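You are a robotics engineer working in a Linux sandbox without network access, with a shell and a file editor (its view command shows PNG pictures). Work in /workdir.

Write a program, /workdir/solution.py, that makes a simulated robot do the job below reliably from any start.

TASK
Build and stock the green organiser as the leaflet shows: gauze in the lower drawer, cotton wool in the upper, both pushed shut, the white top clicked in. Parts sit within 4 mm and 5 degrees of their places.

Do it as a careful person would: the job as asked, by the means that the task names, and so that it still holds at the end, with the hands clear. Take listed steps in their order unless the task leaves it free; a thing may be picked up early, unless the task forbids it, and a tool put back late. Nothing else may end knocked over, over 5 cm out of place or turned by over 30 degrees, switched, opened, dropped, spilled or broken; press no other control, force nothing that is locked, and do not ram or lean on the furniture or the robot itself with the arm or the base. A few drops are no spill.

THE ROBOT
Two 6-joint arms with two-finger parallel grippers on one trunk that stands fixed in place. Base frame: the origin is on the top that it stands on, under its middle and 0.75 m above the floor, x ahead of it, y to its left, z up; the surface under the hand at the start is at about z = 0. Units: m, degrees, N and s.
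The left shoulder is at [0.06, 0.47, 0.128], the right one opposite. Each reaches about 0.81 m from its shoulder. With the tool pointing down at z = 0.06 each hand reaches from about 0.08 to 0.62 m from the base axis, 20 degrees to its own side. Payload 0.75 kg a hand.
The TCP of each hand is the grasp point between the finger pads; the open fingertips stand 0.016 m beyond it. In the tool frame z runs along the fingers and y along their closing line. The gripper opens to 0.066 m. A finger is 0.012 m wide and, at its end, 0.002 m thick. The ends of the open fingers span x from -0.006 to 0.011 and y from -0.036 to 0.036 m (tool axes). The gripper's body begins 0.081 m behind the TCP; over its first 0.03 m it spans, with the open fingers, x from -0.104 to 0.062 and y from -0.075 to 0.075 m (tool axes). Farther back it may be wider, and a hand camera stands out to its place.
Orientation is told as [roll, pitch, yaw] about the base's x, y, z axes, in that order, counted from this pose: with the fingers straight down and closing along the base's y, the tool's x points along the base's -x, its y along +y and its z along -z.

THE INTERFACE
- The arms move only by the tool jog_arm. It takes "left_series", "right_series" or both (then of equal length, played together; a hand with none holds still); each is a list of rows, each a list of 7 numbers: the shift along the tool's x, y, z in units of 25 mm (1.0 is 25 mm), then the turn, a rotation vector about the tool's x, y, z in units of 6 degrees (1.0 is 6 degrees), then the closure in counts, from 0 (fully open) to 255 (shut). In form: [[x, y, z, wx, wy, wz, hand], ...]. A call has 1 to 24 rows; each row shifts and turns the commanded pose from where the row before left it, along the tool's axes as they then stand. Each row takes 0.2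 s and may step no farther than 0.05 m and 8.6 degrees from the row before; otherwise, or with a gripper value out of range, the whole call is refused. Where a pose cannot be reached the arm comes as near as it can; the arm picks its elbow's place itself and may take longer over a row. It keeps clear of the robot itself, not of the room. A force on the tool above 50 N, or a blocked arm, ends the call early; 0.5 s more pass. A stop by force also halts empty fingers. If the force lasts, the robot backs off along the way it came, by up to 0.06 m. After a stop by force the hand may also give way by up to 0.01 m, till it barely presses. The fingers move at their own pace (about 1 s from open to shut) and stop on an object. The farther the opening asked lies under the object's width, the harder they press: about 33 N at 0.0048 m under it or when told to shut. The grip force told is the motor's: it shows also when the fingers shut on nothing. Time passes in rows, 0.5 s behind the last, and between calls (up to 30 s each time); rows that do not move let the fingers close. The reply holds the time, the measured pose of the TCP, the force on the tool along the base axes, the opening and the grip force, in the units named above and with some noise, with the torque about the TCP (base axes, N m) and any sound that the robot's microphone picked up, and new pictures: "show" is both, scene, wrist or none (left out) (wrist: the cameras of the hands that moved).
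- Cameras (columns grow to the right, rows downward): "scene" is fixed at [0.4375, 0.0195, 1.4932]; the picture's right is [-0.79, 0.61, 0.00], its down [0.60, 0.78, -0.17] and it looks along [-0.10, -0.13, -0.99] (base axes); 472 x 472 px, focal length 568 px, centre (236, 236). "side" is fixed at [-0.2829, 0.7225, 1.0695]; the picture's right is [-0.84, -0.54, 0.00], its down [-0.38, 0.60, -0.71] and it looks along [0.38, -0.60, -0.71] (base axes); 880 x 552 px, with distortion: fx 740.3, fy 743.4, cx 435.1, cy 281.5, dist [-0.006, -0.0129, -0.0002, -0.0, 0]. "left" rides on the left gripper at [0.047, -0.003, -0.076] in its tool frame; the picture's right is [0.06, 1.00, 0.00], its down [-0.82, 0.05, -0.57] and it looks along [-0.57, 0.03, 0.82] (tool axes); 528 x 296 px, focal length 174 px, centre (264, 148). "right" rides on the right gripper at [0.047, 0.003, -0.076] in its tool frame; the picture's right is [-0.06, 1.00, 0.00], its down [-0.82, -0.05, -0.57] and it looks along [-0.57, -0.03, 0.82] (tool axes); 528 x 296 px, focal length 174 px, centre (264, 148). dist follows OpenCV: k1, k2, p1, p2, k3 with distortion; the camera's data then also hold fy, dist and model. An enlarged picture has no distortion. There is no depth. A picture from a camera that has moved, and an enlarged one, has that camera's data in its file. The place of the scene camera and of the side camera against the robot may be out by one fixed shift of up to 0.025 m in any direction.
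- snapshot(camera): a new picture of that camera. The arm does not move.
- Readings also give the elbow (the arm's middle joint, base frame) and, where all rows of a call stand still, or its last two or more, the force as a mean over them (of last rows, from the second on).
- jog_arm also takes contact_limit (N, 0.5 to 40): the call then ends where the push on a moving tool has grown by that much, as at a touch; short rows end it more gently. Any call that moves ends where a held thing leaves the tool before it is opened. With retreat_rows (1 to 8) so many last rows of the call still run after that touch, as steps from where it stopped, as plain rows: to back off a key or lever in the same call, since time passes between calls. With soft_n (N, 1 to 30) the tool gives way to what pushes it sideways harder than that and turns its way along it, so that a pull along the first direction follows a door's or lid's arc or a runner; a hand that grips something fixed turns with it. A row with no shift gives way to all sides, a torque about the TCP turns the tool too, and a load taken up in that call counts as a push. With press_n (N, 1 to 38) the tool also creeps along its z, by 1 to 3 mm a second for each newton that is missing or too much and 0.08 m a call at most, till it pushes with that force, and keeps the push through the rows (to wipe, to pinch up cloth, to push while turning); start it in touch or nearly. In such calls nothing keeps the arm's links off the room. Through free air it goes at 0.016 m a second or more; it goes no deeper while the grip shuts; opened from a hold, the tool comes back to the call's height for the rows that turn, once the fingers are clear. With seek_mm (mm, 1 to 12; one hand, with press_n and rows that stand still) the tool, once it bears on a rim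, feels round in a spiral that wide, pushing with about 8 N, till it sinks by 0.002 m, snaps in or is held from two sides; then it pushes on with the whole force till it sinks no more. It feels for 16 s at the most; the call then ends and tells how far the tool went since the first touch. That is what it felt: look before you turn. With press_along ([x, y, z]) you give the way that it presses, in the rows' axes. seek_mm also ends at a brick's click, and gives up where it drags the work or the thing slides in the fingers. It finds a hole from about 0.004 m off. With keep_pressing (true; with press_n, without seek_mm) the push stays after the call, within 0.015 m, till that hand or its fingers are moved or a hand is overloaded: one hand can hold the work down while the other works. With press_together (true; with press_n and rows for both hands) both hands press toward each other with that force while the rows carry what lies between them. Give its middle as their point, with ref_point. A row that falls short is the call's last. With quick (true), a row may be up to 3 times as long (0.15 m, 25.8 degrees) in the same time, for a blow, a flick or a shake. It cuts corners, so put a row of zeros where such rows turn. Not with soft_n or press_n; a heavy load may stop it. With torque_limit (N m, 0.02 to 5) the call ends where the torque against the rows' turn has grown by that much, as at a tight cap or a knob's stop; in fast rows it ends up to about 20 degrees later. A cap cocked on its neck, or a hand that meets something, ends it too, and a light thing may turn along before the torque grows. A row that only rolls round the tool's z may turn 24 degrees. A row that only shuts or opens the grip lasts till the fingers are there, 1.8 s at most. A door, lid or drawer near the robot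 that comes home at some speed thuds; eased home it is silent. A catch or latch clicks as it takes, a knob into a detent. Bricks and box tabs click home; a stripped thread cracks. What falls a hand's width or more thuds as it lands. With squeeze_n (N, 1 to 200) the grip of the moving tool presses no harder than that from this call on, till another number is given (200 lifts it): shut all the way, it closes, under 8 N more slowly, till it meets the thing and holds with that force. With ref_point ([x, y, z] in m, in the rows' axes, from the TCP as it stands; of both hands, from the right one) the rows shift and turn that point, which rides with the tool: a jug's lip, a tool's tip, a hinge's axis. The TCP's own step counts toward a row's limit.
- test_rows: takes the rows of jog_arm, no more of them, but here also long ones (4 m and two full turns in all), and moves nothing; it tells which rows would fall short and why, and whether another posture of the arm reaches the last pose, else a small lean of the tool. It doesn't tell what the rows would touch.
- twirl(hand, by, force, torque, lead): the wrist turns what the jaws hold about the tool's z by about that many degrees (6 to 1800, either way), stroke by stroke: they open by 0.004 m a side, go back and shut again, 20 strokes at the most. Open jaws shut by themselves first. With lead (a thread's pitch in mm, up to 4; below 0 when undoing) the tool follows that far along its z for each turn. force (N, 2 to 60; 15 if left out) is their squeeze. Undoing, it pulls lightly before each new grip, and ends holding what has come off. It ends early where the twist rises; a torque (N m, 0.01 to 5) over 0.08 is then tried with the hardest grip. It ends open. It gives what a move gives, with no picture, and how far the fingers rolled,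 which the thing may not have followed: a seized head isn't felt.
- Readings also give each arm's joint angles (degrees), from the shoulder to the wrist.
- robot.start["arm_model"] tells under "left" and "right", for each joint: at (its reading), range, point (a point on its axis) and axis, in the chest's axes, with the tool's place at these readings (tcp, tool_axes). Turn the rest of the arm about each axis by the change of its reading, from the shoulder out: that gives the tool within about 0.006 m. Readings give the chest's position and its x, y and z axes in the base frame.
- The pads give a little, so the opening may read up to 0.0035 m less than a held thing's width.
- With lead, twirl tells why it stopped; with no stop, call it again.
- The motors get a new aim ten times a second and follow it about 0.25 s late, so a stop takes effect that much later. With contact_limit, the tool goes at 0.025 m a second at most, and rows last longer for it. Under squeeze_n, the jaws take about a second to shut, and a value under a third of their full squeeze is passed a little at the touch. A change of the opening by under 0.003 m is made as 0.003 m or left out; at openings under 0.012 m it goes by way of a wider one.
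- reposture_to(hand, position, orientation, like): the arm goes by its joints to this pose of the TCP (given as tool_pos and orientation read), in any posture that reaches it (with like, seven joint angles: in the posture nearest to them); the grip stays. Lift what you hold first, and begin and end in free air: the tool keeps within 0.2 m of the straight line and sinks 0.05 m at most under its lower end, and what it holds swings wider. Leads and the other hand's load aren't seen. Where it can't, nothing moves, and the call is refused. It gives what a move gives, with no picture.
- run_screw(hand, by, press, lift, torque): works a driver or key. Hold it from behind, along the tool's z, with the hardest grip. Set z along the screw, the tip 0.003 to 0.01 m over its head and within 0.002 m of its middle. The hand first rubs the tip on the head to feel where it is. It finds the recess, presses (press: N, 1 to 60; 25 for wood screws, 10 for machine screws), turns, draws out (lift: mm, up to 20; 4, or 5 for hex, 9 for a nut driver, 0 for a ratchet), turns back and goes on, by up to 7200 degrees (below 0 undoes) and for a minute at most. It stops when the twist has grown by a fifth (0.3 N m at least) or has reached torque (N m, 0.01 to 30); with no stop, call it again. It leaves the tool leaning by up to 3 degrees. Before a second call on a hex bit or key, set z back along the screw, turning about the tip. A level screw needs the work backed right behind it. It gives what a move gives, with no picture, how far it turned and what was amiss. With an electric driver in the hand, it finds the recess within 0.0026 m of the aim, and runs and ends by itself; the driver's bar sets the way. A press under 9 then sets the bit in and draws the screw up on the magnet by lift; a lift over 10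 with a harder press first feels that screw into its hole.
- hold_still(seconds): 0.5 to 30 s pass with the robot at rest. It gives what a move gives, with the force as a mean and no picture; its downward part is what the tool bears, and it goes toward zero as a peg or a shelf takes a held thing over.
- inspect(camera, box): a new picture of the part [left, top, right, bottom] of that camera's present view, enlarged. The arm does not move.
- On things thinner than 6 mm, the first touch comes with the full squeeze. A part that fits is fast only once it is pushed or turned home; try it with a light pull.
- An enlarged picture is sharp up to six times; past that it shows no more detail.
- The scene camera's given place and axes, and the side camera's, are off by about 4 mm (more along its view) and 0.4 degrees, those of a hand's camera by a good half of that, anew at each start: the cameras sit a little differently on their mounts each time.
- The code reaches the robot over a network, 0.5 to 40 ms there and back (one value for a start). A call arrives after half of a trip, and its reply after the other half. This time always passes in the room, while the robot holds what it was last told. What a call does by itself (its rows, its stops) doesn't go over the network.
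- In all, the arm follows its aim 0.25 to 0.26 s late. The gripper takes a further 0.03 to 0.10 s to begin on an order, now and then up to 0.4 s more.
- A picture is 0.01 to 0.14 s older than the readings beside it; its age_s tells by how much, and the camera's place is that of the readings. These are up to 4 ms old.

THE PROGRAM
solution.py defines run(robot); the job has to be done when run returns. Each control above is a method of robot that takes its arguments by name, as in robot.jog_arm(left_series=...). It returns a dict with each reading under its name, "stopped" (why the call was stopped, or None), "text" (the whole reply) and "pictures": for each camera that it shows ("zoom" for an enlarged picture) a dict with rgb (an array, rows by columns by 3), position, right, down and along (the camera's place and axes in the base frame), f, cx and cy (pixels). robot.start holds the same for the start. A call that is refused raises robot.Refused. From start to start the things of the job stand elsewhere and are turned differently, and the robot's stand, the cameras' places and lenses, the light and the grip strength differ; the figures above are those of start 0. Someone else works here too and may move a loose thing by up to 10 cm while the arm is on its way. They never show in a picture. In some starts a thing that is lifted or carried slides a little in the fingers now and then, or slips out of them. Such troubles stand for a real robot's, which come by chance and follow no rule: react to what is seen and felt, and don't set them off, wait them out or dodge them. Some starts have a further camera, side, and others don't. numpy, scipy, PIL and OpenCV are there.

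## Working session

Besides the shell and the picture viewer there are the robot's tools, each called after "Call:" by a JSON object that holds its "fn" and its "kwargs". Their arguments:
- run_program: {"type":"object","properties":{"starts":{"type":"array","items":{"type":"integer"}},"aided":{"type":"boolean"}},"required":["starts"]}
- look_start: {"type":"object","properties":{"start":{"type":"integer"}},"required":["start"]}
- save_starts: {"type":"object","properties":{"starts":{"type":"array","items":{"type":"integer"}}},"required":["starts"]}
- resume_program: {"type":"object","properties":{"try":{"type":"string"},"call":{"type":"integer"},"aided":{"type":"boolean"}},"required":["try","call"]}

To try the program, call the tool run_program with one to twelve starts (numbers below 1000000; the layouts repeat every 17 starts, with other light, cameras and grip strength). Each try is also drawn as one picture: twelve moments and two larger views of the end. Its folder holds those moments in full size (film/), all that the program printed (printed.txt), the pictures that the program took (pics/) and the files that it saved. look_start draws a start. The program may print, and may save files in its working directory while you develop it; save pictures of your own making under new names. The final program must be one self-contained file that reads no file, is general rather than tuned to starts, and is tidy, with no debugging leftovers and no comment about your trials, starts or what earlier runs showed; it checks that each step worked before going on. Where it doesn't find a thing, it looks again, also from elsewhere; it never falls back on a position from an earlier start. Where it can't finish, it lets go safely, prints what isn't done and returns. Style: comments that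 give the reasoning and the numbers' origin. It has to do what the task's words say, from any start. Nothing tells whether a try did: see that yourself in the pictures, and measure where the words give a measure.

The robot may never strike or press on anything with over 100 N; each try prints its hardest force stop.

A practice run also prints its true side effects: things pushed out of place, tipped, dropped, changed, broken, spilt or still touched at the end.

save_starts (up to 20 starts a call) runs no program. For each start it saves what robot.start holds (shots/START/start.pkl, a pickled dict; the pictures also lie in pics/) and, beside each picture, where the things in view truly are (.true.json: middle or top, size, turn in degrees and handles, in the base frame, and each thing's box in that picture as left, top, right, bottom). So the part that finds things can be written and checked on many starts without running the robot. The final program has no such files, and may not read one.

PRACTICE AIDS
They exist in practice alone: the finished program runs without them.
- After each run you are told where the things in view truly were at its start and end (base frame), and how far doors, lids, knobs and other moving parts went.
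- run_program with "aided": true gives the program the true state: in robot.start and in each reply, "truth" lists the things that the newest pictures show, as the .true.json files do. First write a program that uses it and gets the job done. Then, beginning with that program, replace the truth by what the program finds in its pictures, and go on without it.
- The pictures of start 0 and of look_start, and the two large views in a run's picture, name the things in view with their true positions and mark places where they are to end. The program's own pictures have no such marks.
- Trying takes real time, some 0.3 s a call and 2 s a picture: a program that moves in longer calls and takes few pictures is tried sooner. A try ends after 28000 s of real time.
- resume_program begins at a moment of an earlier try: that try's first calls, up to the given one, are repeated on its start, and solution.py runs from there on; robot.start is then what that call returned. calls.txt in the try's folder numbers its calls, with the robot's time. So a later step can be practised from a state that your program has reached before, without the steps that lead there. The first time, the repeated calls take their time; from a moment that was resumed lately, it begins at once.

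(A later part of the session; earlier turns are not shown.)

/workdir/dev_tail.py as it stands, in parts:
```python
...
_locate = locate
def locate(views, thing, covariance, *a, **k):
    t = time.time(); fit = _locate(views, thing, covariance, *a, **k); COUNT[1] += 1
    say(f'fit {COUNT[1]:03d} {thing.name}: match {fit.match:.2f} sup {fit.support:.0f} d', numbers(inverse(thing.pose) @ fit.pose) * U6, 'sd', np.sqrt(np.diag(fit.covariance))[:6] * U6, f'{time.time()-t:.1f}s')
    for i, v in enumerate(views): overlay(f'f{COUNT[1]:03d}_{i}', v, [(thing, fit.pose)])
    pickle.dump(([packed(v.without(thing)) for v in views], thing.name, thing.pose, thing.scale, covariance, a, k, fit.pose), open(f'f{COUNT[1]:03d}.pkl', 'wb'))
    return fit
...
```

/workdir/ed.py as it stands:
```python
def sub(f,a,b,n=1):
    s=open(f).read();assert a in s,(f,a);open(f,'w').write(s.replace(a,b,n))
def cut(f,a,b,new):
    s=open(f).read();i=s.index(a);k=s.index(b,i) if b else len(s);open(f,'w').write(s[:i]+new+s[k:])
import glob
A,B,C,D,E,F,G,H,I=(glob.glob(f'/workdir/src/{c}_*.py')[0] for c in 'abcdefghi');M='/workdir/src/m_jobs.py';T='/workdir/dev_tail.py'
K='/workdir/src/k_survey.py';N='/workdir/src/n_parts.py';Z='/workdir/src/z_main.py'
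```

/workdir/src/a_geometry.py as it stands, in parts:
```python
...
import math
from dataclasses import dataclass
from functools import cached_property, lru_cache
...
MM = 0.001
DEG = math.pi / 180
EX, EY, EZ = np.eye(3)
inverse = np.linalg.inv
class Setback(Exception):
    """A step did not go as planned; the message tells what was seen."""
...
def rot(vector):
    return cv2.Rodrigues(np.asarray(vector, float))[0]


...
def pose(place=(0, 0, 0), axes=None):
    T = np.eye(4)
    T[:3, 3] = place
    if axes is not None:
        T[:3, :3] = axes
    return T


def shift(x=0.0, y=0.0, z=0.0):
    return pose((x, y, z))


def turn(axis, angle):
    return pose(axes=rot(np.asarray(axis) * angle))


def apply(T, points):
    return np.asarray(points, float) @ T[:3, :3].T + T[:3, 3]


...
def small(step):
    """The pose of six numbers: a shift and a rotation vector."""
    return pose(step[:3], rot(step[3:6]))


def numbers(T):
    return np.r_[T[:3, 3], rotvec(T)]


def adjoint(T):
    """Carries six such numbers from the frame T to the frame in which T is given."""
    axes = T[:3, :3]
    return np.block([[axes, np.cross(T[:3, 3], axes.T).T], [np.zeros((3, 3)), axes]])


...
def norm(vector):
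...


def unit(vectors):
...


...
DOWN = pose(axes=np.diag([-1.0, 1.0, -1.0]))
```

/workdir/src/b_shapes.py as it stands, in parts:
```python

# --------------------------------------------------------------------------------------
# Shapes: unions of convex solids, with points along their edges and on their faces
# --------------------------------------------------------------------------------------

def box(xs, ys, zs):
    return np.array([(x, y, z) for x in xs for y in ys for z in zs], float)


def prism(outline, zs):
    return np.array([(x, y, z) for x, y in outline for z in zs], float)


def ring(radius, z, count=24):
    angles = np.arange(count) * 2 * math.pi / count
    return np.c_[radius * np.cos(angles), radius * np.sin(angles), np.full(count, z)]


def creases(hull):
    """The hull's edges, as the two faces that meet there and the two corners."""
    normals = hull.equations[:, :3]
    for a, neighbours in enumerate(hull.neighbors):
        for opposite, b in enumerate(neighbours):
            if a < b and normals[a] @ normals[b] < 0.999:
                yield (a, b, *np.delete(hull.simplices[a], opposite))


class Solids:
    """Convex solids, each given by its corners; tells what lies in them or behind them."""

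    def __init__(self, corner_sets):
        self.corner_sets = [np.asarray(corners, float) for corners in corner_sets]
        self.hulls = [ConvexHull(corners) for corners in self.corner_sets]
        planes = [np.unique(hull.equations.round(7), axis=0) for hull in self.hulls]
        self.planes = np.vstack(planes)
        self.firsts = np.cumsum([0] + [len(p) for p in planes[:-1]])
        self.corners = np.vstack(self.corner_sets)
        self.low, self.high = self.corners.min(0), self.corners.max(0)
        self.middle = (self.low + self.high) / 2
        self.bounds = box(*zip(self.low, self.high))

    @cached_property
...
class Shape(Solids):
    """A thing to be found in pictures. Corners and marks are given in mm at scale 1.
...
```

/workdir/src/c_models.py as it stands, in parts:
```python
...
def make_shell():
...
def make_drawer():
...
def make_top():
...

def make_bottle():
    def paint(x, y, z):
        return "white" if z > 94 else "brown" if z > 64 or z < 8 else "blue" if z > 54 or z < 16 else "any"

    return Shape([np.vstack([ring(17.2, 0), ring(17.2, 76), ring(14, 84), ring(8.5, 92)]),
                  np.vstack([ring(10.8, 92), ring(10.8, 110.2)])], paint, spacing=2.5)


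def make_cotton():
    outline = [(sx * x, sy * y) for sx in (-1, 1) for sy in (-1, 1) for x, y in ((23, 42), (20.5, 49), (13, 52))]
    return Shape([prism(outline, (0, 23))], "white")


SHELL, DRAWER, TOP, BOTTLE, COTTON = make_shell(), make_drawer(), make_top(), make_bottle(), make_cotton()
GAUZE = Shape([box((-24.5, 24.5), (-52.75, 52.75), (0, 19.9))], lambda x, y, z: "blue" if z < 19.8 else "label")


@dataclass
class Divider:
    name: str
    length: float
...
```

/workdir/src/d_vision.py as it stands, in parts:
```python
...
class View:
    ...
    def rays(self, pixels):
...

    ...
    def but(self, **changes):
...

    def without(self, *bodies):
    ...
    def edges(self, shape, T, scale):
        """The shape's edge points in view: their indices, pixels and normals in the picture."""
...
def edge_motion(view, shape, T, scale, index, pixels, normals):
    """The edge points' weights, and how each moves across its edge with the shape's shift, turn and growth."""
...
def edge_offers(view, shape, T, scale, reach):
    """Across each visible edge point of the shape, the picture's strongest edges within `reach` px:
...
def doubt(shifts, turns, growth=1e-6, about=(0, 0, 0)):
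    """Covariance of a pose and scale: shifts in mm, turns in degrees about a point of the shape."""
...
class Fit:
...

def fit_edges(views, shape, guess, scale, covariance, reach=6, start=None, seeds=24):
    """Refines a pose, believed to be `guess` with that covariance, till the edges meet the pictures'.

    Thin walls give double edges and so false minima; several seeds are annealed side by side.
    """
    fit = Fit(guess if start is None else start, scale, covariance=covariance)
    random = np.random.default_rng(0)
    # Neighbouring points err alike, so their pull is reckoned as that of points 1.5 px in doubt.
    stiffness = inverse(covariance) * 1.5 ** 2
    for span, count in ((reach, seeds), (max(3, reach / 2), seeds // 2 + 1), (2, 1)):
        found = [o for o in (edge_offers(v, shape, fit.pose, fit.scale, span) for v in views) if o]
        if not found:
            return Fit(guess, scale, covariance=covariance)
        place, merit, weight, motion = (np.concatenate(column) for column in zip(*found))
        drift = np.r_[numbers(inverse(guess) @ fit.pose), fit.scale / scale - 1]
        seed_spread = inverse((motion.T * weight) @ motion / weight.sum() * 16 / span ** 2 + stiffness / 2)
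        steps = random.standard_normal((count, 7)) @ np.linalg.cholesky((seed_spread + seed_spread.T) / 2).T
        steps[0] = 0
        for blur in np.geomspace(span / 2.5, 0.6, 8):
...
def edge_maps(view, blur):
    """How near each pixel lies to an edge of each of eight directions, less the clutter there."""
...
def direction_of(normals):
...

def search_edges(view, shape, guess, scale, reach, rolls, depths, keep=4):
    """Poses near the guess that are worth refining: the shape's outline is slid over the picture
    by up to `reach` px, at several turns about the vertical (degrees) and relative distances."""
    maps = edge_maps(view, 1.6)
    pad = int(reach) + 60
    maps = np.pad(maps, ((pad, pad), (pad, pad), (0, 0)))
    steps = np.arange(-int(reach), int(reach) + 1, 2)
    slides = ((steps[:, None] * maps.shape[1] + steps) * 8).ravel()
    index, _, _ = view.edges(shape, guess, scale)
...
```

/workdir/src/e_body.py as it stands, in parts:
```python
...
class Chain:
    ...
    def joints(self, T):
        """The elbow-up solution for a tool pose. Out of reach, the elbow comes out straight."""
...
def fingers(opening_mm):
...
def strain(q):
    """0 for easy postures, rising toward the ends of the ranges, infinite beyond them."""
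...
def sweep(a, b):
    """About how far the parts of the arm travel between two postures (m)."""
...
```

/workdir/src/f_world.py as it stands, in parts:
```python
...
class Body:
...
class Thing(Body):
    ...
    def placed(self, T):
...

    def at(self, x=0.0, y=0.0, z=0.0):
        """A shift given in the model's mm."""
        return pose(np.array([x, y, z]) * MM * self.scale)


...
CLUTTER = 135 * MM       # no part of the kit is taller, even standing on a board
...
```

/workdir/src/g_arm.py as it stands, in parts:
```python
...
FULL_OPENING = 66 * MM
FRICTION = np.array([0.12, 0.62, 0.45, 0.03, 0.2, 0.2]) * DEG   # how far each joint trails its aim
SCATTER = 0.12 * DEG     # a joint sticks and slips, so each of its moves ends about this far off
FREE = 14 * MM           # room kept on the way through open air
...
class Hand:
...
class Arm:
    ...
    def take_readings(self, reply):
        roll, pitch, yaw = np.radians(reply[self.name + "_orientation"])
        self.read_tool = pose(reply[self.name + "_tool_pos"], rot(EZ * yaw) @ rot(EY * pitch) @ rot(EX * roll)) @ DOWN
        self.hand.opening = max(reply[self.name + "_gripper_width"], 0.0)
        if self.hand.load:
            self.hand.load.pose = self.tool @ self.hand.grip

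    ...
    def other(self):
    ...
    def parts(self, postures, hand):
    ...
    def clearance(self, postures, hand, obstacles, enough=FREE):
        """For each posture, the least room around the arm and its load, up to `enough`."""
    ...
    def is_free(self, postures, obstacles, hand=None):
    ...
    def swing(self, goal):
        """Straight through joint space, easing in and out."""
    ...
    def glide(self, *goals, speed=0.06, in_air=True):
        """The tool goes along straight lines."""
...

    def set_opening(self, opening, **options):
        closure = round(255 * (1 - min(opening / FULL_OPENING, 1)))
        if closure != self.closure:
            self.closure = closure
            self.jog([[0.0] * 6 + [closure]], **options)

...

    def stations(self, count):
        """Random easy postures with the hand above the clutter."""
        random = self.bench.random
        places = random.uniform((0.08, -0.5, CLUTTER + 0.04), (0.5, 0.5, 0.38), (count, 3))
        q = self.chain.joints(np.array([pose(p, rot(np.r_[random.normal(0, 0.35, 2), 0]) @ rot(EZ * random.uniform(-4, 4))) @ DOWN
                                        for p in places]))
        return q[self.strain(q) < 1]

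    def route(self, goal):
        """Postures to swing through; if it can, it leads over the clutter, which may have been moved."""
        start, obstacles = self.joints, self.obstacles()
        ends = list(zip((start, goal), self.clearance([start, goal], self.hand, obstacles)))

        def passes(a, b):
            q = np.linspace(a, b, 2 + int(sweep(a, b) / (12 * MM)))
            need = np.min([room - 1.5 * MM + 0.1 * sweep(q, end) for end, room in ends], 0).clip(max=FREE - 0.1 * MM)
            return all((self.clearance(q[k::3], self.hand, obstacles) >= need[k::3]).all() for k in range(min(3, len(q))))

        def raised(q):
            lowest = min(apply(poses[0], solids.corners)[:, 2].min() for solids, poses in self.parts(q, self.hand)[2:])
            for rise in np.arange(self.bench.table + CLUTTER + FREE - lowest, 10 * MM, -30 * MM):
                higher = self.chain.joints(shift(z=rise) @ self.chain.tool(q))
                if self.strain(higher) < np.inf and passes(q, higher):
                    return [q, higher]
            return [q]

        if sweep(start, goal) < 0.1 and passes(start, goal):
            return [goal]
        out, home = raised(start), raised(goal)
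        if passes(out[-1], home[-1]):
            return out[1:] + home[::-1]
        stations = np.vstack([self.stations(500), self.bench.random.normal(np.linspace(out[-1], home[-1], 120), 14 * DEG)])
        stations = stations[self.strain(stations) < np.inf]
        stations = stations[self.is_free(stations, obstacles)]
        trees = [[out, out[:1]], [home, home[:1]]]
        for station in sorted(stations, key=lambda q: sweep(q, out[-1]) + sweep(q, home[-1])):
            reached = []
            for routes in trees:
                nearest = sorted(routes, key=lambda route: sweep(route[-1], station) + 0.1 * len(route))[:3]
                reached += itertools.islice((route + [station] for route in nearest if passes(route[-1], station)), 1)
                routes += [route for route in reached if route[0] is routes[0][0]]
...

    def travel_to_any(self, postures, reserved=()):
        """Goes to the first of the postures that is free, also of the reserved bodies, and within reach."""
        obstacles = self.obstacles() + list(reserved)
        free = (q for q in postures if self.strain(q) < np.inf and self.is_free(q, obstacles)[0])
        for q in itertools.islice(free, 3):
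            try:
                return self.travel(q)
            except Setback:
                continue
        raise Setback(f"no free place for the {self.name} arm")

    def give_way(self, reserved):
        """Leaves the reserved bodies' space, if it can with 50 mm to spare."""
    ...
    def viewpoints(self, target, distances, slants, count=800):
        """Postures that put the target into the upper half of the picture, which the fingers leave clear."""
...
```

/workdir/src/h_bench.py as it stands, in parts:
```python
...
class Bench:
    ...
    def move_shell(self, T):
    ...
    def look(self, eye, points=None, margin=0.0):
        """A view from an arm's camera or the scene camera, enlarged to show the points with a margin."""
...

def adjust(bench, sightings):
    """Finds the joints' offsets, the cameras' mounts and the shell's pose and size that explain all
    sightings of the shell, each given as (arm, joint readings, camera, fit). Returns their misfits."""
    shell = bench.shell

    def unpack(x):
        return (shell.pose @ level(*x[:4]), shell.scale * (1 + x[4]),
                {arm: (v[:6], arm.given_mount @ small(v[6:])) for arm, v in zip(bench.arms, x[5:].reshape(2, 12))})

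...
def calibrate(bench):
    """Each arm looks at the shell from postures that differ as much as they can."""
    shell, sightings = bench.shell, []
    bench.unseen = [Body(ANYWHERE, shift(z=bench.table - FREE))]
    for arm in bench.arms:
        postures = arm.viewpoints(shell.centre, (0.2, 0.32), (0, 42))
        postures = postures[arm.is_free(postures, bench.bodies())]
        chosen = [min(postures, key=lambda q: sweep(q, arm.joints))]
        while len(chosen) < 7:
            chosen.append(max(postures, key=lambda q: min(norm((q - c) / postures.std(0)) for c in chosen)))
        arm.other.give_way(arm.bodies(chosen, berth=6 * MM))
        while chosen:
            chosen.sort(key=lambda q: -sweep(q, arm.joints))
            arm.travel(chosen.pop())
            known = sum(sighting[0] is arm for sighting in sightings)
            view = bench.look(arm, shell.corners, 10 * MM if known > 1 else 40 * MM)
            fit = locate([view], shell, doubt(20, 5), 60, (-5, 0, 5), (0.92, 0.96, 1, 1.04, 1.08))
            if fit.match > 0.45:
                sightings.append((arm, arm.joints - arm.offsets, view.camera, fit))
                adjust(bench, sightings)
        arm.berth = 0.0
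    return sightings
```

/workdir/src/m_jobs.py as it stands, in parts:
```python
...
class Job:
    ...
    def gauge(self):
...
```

View /workdir/v/a.png

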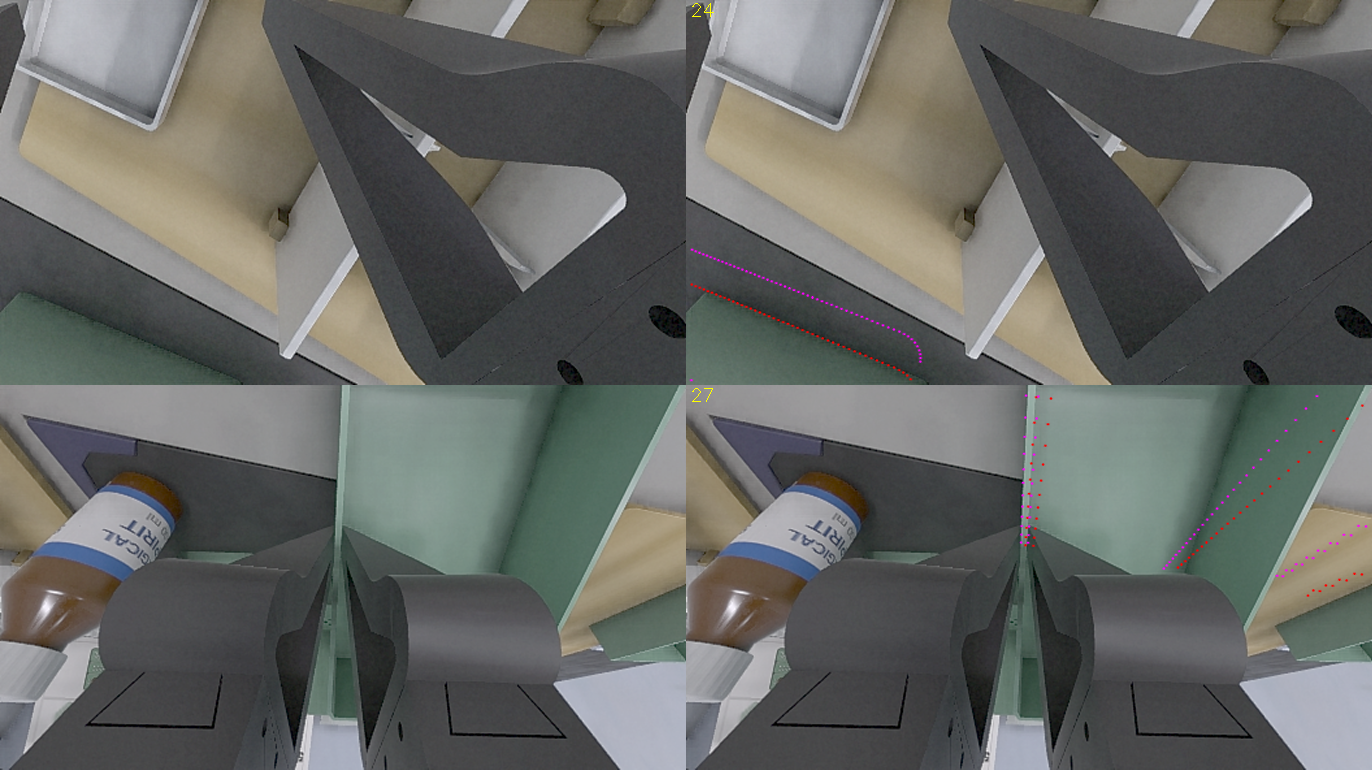

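```bash
cd /workdir && ls shots/2/pics; cat mont.py; S=1 python3 mont.py v/a.png 3 $(for s in 1 2 4 7 9 11 14 15 16; do ls shots/$s/pics/*scene.png; done)
```

```text
000_left.json
000_left.png
000_left.true.json
000_right.json
000_right.png
000_right.true.json
000_scene.json
000_scene.png
000_scene.true.json
000_side.json
000_side.png
000_side.true.json
import sys,cv2,numpy as np,os
# usage: [G=gamma] [S=scale] mont.py out cols files...
out=sys.argv[1];cols=int(sys.argv[2]);fs=sys.argv[3:]
S=float(os.environ.get('S',1));G=float(os.environ.get('G',0.7))
ims=[cv2.imread(f) for f in fs]
ims=[cv2.resize(i,None,fx=S,fy=S,interpolation=cv2.INTER_AREA if S<1 else cv2.INTER_CUBIC) for i in ims]
h=max(i.shape[0] for i in ims);w=max(i.shape[1] for i in ims)
rows=-(-len(ims)//cols)
M=np.zeros((rows*h,cols*w,3),np.uint8)
for k,i in enumerate(ims):
    i=(255*(i/255.)**G).astype(np.uint8)
    cv2.putText(i,os.path.basename(fs[k])[:-4][:30],(3,12),0,0.4,(0,255,255),1)
    M[k//cols*h:k//cols*h+i.shape[0],k%cols*w:k%cols*w+i.shape[1]]=i
cv2.imwrite(out,M)
```

View /workdir/v/a.png

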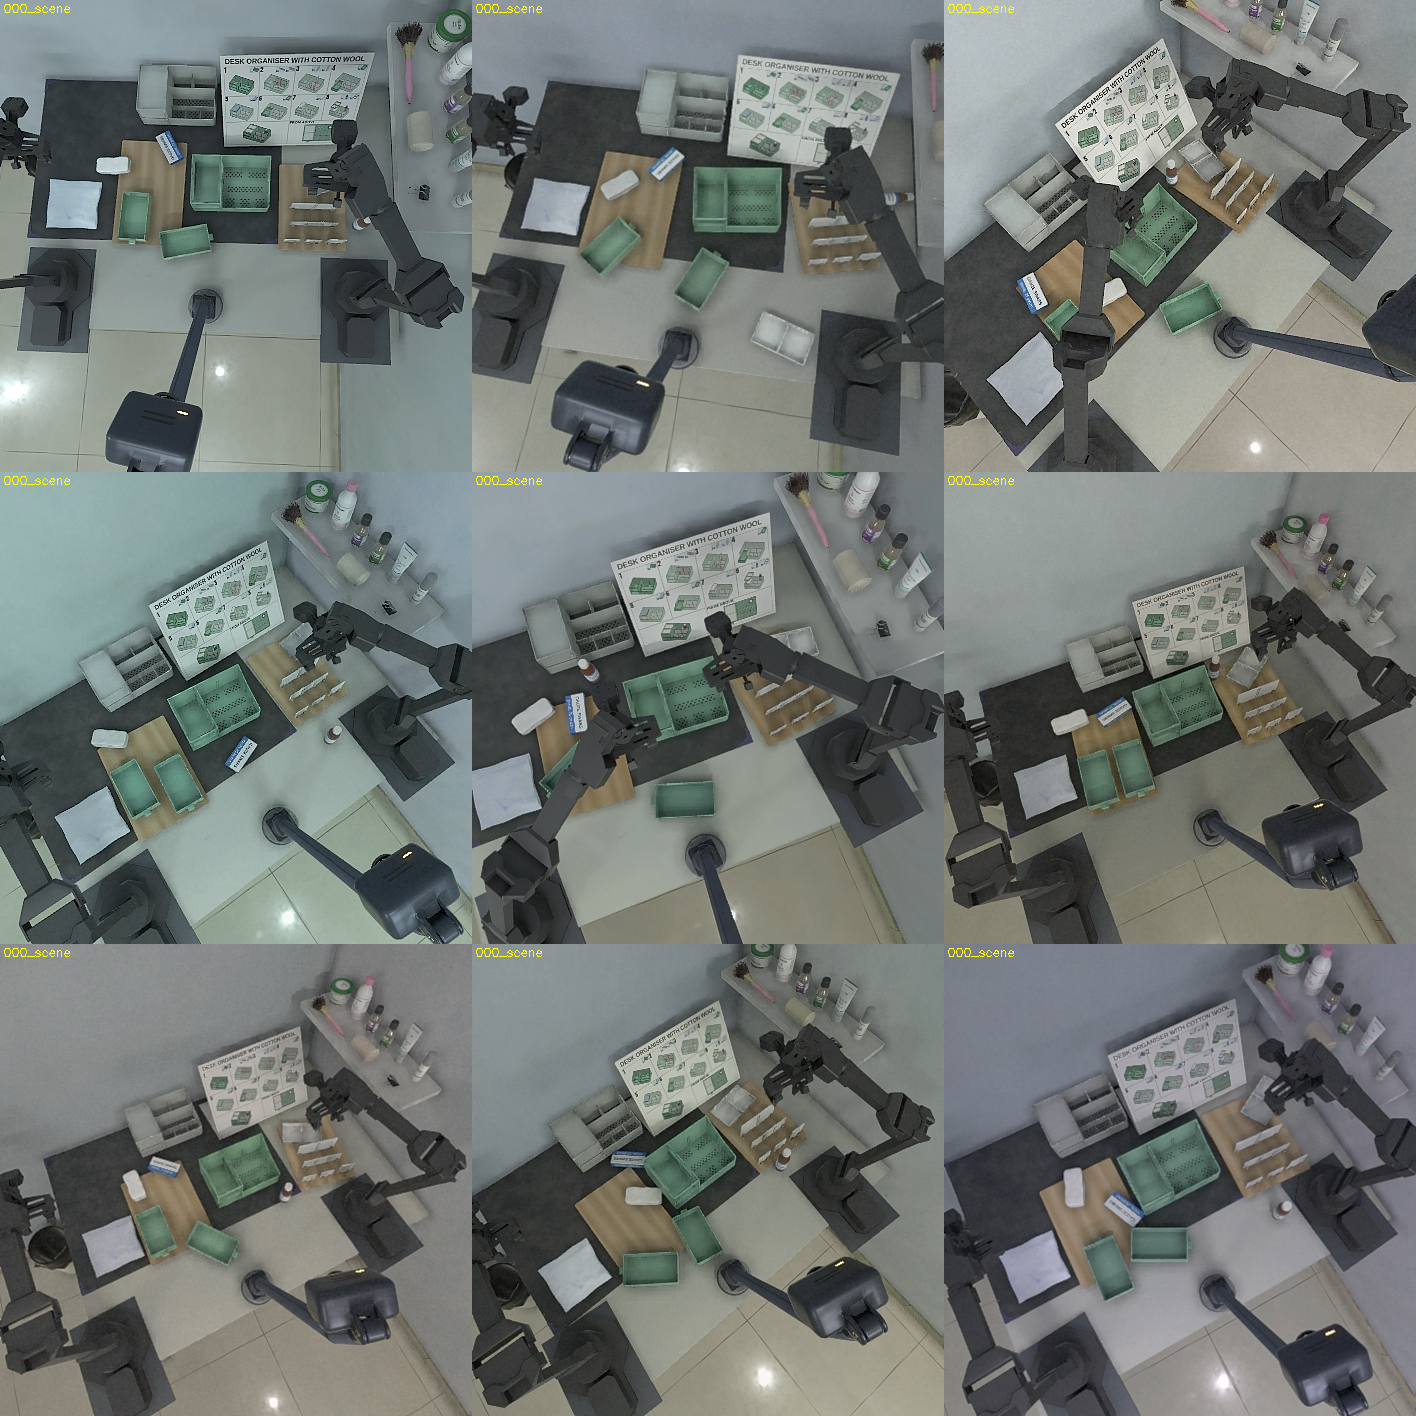

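```bash
cd /workdir && cp -r src /tmp/src_ctx3 && cat > /tmp/p.py <<'EOF'
import sys;sys.path.insert(0,'/workdir')
from ed import *
sub(A,'from dataclasses','from contextlib import contextmanager\nfrom dataclasses')
sub(A,'def apply(T, points):','''def swivelled(T, point, axis, degrees):
    """The pose turned by each of the angles about an axis through the point."""
    return [pose(point) @ turn(axis, angle * DEG) @ pose(-point) @ T for angle in degrees]


def apply(T, points):''')
cut(C,'def make_bottle','@dataclass\nclass Divider','''def make_bottle():
    def paint(x, y, z):
        return "white" if z > 94 else "brown" if z > 74 else "label" if 16.5 < z < 62.5 else "any"

    bands = [[point, np.cross(EZ, point), EZ * lighter, unit(point * (1, 1, 0))]
             for z, lighter in ((20.5, 1), (56.5, -1), (62.5, 0)) for point in ring(17.1, z, 36)]
    return Shape([np.vstack([ring(15.7, 0), ring(17.1, 4), ring(17.1, 73.5), ring(8, 94)]),
                  np.vstack([ring(10.8, 94), ring(10.8, 110.2)])], paint, bands, spacing=2.5)


def make_cotton():
    outline = [(sx * x, sy * y) for sx in (-1, 1) for sy in (-1, 1) for x, y in ((23, 42), (20.5, 49), (13, 52))]
    return Shape([prism(outline, (0, 23))], "white", rounded=True)


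SHELL, DRAWER, TOP, BOTTLE, COTTON = make_shell(), make_drawer(), make_top(), make_bottle(), make_cotton()
GAUZE = Shape([box((-24.2, 24.2), (-52.4, 52.4), (0, 19.6))], lambda x, y, z: "blue" if z < 19.5 else "label", rounded=True)


''')
# single view fitting
sub(D,'def fit_edges(views,','def fit_edges(view,')
sub(D,"meet the pictures'.","meet the picture's.")
cut(D,'        found = [o for o in','        drift =','''        offers = edge_offers(view, shape, fit.pose, fit.scale, span)
        if offers is None:
            return Fit(guess, scale, covariance=covariance)
        place, merit, weight, motion = offers
''')
cut(D,'def search_edges',None,'''def search_edges(view, shape, variants, scale, reach, depths, keep=4):
    """Poses that are worth refining: the outline of each variant of the pose, at several
    relative distances, is slid over the picture by up to `reach` px."""
    pad = reach + 60
    maps = np.pad(edge_maps(view, 1.6), ((pad, pad), (pad, pad), (0, 0)))
    steps = np.arange(-reach, reach + 1, 2)
    slides = ((steps[:, None] * maps.shape[1] + steps) * 8).ravel()
    typical = variants[len(variants) // 2]
    index = view.edges(shape, typical, scale)[0]
    index = index[shape.weight[index] > 0.5]
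    if len(index) < 8:
        return []
    index = index[np.linspace(0, len(index) - 1, min(len(index), 400)).astype(int)]
    middle, eye = apply(typical, shape.points[index].mean(0) * scale), view.camera[:3, 3]
    found = []
    for variant, depth in itertools.product(variants, depths):
        T = pose((middle - eye) * (depth - 1)) @ variant
        points = apply(T, shape.points[index] * scale)
        pixels = view.pixels(points)
        tangents = view.pixels(points + MM * shape.along[index] @ T[:3, :3].T) - pixels
        columns, rows = (np.clip(pixels.round(), -59, view.size + 58).astype(int) + pad).T
        cells = (rows * maps.shape[1] + columns) * 8 + direction_of(tangents[:, ::-1] * (1, -1))
        score = maps.ravel()[slides[:, None] + cells].mean(1).reshape(len(steps), -1)
        peaks = np.argwhere((score == ndimage.maximum_filter(score, 3)) & (score >= 0.85 * score.max()))
        found += [(score[r, c], T, np.array([steps[c], steps[r]])) for r, c in peaks]
    chosen = []
    for _, T, slide in sorted(found, key=lambda item: -item[0]):
        if len(chosen) < keep and all(norm(slide - other) > 4 for _, other in chosen):
            chosen.append((T, slide))
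    poses = []
    for T, slide in chosen:
        old, new = unit(view.rays([view.pixels(middle), view.pixels(middle) + slide]))
        poses.append(pose(eye, rot(np.cross(old, new))) @ pose(-eye) @ T)
    return poses


def locate(view, thing, covariance, reach=0, variants=None, depths=(1,)):
    """Fits a thing near where it is believed to be; with `reach` (px) its outline is searched for first."""
    view = view.without(thing)
    starts = [thing.pose]
    if reach:
        starts += search_edges(view, thing.shape, variants or [thing.pose], thing.scale, reach, depths)
    fits = [fit_edges(view, thing.shape, thing.pose, thing.scale, covariance, 6, start) for start in starts]
    best = max(fits, key=lambda fit: fit.support)
    return fit_edges(view, thing.shape, thing.pose, thing.scale, covariance, 4, best.pose)
''')
cut(H,'def locate(views','def adjust','')
sub(H,'locate([view], shell, doubt(20, 5), 60, (-5, 0, 5), (0.92','locate(view, shell, doubt(20, 5), 60, shell.yawed(5, 5), (0.92')
sub(F,'    def at(self, x=0.0','''    def yawed(self, limit, step):
        return swivelled(self.pose, self.centre, EZ, range(-limit, limit + 1, step))

    def at(self, x=0.0''')
sub(G,'    def set_opening(','''    @contextmanager
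    def venture(self):
        """Whatever is done within, a setback brings the tool straight back to where it is now."""
        start = self.tool
        try:
            yield
        except Setback:
            self.glide(start, speed=0.03, in_air=False)
            raise

    def set_opening(''')
sub(G,'''        if self.hand.load:
            self.hand.load.pose''','''        if self.hand.opening < EMPTY:
            self.hand.load = None
        if self.hand.load:
            self.hand.load.pose''')
sub(G,'FRICTION = ','EMPTY = 0.7 * MM         # the thinnest wall reads more than twice this in the grip\nFRICTION = ')
cut(G,'    def stations(','    def travel_to_any','''    def stations(self, count):
        """Random easy postures with the hand above the clutter."""
        random = self.bench.random
        places = random.uniform((-0.1, -0.5, CLUTTER + 0.04), (0.5, 0.75, 0.38), (count, 3))
        q = self.chain.joints(np.array([pose(p, rot(np.r_[random.normal(0, 0.35, 2), 0]) @ rot(EZ * random.uniform(-4, 4))) @ DOWN
                                        for p in places]))
        return q[self.strain(q) < 1]

    def route(self, goal):
        """Postures to swing through; if it can, it leads over the clutter, which may have been moved."""
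        start, obstacles, random = self.joints, self.obstacles(), self.bench.random
        ends = list(zip((start, goal), self.clearance([start, goal], self.hand, obstacles)))

        def roomy(q):   # near a tight end, less room will do
            need = np.min([room - 1.5 * MM + 0.06 * sweep(q, end) for end, room in ends], 0).clip(max=FREE - 0.1 * MM)
            return self.clearance(q, self.hand, obstacles) >= need

        def passes(a, b):
            q = np.linspace(a, b, 3 + int(sweep(a, b) / (12 * MM)))
            return all(roomy(q[k::3]).all() for k in range(3))

        def raised(q):
            lowest = min(apply(poses[0], solids.corners)[:, 2].min() for solids, poses in self.parts(q, self.hand)[2:])
            for rise in np.arange(self.bench.table + CLUTTER + FREE - lowest, 10 * MM, -30 * MM):
                higher = self.chain.joints(shift(z=rise) @ self.chain.tool(q))
                if self.strain(higher) < np.inf and passes(q, higher):
                    return [q, higher]
            return [q]

        if sweep(start, goal) < 0.1 and passes(start, goal):
            return [goal]
        out, home = raised(start), raised(goal)
        if passes(out[-1], home[-1]):
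            return out[1:] + home[::-1]

        # Two trees of routes grow from the ends, till one station is reached from both.
        trees = [[out, out[:1]], [home, home[:1]]]
        for _ in range(4):
            tips = np.array([routes[k][-1] for routes in trees for k in random.integers(len(routes), size=60)])
            nudges = np.array([pose(step) for step in random.normal(0, 0.06, (len(tips), 3))])
            stations = np.vstack([self.stations(300), self.chain.joints(nudges @ self.chain.tool(tips)),
                                  random.normal(np.vstack([tips, np.linspace(out[-1], home[-1], 80)]), 14 * DEG)])
            stations = stations[self.strain(stations) < np.inf]
            for station in sorted(stations[roomy(stations)], key=lambda q: sweep(q, out[-1]) + sweep(q, home[-1])):
                reached = []
                for routes in trees:
                    nearest = sorted(routes, key=lambda route: sweep(route[-1], station) + 0.03 * len(route))[:2]
                    longer = list(itertools.islice((route + [station] for route in nearest if passes(route[-1], station)), 1))
                    routes += longer
                    reached += longer
                if len(reached) == 2:
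                    rest, short = reached[0][1:] + reached[1][-2::-1], [start]
                    while rest:
                        k = next((k for k in range(len(rest) - 1, 0, -1) if passes(short[-1], rest[k])), 0)
                        short, rest = short + [rest[k]], rest[k + 1:]
                    return short[1:]
        raise Setback(f"no free way for the {self.name} arm")

    def travel(self, goal, all_the_way=True):
        if sweep(goal, self.joints) > 2 * MM:
            for q in self.route(goal)[:None if all_the_way else -1]:
                self.swing(q)

''')
open(I,'w').write('''

# --------------------------------------------------------------------------------------
# Looking closely
# --------------------------------------------------------------------------------------

def vantage(arm, things, points, gauge, slants, screens, reserved=()):
    """Brings an arm's camera to where the things' edges tell most about the places of the points."""
    lens, obstacles = arm.bench.lenses[arm.name], arm.bench.bodies() + list(reserved)
    postures = [arm.joints]
    for distances, angles in (((0.19, 0.3), slants), ((0.22, 0.42), slants), ((0.2, 0.42), (10, 70))):
        if len(postures) < 30:
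            more = arm.viewpoints(points.mean(0), distances, angles, 1500)[:250]
            postures += list(more[arm.is_free(more, obstacles, Hand())][:50])

    def cost(q):
        tool = arm.chain.tool(q)
        view = lens.but(camera=tool @ arm.mount, screens=[*screens, *things, Body(fingers(66), tool, 3 * MM)])
        variance = 0.0
        for thing in things:
            seen = view.without(thing).edges(thing.shape, thing.pose, thing.scale)
            weight, motion = edge_motion(view, thing.shape, thing.pose, thing.scale, *seen)
            covariance = inverse((motion.T * weight) @ motion * 4 + inverse(doubt(5, 3, 0.003)))[:6, :6]
            for point in points:
                rates = gauge.T @ adjoint(pose(-point) @ thing.pose)[:3]
                variance += np.trace(rates @ covariance @ rates.T)
        return math.log(variance) / 2 + 0.3 * arm.strain(q) + 0.4 * math.sqrt(sweep(q, arm.joints))

    postures = sorted(postures, key=cost)[:10]
    if not reserved:
        arm.other.give_way(arm.bodies(postures[0], Hand(), 10 * MM))
    arm.travel_to_any(postures, reserved)
    arm.set_opening(FULL_OPENING)


def examine(bench, thing):
    """Finds a thing's exact pose, tilt included, with the nearer free hand's camera. Tells whether it is there."""
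    arm = min(bench.arms, key=lambda arm: (bool(arm.hand.load), norm(arm.chain.shoulder - thing.centre)))
    vantage(arm, [thing], thing.corners, np.eye(3), (15, 45), bench.bodies(but=thing))
    view = bench.look(arm, thing.corners, 25 * MM)
    fit = locate(view, thing, doubt((10, 10, 5), (5, 5, 6), about=thing.solids.middle), 50, thing.yawed(6, 6), (0.96, 1, 1.04))
    if fit.match > 0.4:
        thing.pose, thing.berth = fit.pose, 0.0
    return fit.match > 0.4


class Watch:
    """Measures a thing against the shell while an arm puts it in. The other arm's camera sees both from
    the side. Poses are kept as the working arm has them; what the two arms differ by is found as well."""

    def __init__(self, arm, thing, place, postures, points, gauge, slants):
        """The view is chosen for the thing at `place` and the arm in the first of its postures."""
        self.bench, self.arm, self.thing = arm.bench, arm, thing
        self.site, self.error = pose(apply(place, points).mean(0)), np.eye(4)
        vantage(arm.other, [thing.placed(place), self.bench.shell], apply(place, points), gauge, slants,
                self.bench.bodies(but=thing) + arm.bodies(postures[0]), arm.bodies([arm.joints, *postures], arm.hand, 15 * MM))

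    def doubts(self, body):
        """How far off a body is as a rule, how far if it has been pushed or has slid, and variants for that case."""
        arm = self.arm
        if body is self.bench.shell:
            return doubt((3, 3, 2), (0.4, 0.4, 1.2))[:6, :6], doubt((20, 20, 0), (0, 0, 5))[:6, :6], body.yawed(9, 3)
        if body is not arm.hand.load:
            usual = doubt(3, 2, about=body.solids.middle)[:6, :6]
            return usual, 8 * usual, body.yawed(10, 5)
        carry = adjoint(inverse(arm.hand.grip))   # between the pads it can slide and swivel, but hardly anything else
        usual, jump = (carry @ doubt(*spread)[:6, :6] @ carry.T for spread in (((3, 1, 3), (2, 3, 1.5)), ((10, 0, 10), (2, 15, 0))))
        return usual, jump, swivelled(body.pose, arm.tool[:3, 3], arm.tool[:3, 1], range(-25, 26, 5))

    def measure(self, shell_only=False):
        bench, arm, thing, shell = self.bench, self.arm, self.thing, self.bench.shell
        bodies = [shell] if shell_only else [shell, thing]
        scope = shell.corners if shell_only else np.vstack([thing.corners, shell.centre])
        side, own = bench.look(arm.other, scope, 30 * MM), bench.look(arm, scope, 30 * MM)
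        camera, side.camera = side.camera, self.error @ side.camera
        spread = block_diag(self.doubts(shell)[0], self.doubts(thing)[0], doubt(3, 0.8)[:6, :6])

        def attempt(view, body, spread, *search):
            rates = np.hstack([np.eye(6) * (body is shell), np.eye(6) * (body is thing),
                               -adjoint(inverse(body.pose) @ self.site) * (view is side)])
            expected = rates @ spread @ rates.T
            growth = 0.2 * MM / norm(body.solids.high - body.solids.low)   # the model's sizes are that good
            fit = locate(view, body, block_diag(expected, growth ** 2), *search)
            gain = spread @ rates.T @ inverse(expected)
            return fit, gain, spread - gain @ (expected - fit.covariance[:6, :6]) @ gain.T

        for body in bodies:
            seen = False
            for view in sorted((side, own), key=lambda view: -len(view.without(body).edges(body.shape, body.pose, body.scale)[0])):
                fit, gain, left = attempt(view, body, spread)
                if not seen and fit.match < 0.75:
                    _, jump, variants = self.doubts(body)
                    wider = spread + block_diag(jump * (body is shell), jump * (body is thing), 0 * jump)
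                    far = attempt(view, body, wider, 60, variants, (0.95, 1, 1.05))
                    if far[0].support > 1.2 * fit.support:
                        fit, gain, left = far
                if fit.match > 0.42 and fit.support > (12 if seen or body is thing else 60):
                    seen, spread = True, left
                    steps = (gain @ numbers(inverse(body.pose) @ fit.pose)).reshape(3, 6)
                    bench.move_shell(shell.pose @ small(steps[0]))
                    thing.pose = thing.pose @ small(steps[1])
                    self.error = self.site @ small(steps[2]) @ inverse(self.site) @ self.error
                    side.camera = self.error @ camera
            if not seen:
                raise Setback(f"the {body.name} is not where it should be")
        if arm.hand.load and not shell_only:
            arm.hand.grip = inverse(arm.tool) @ thing.pose
''')
EOF
python3 /tmp/p.py
```

```text
(no output)
```

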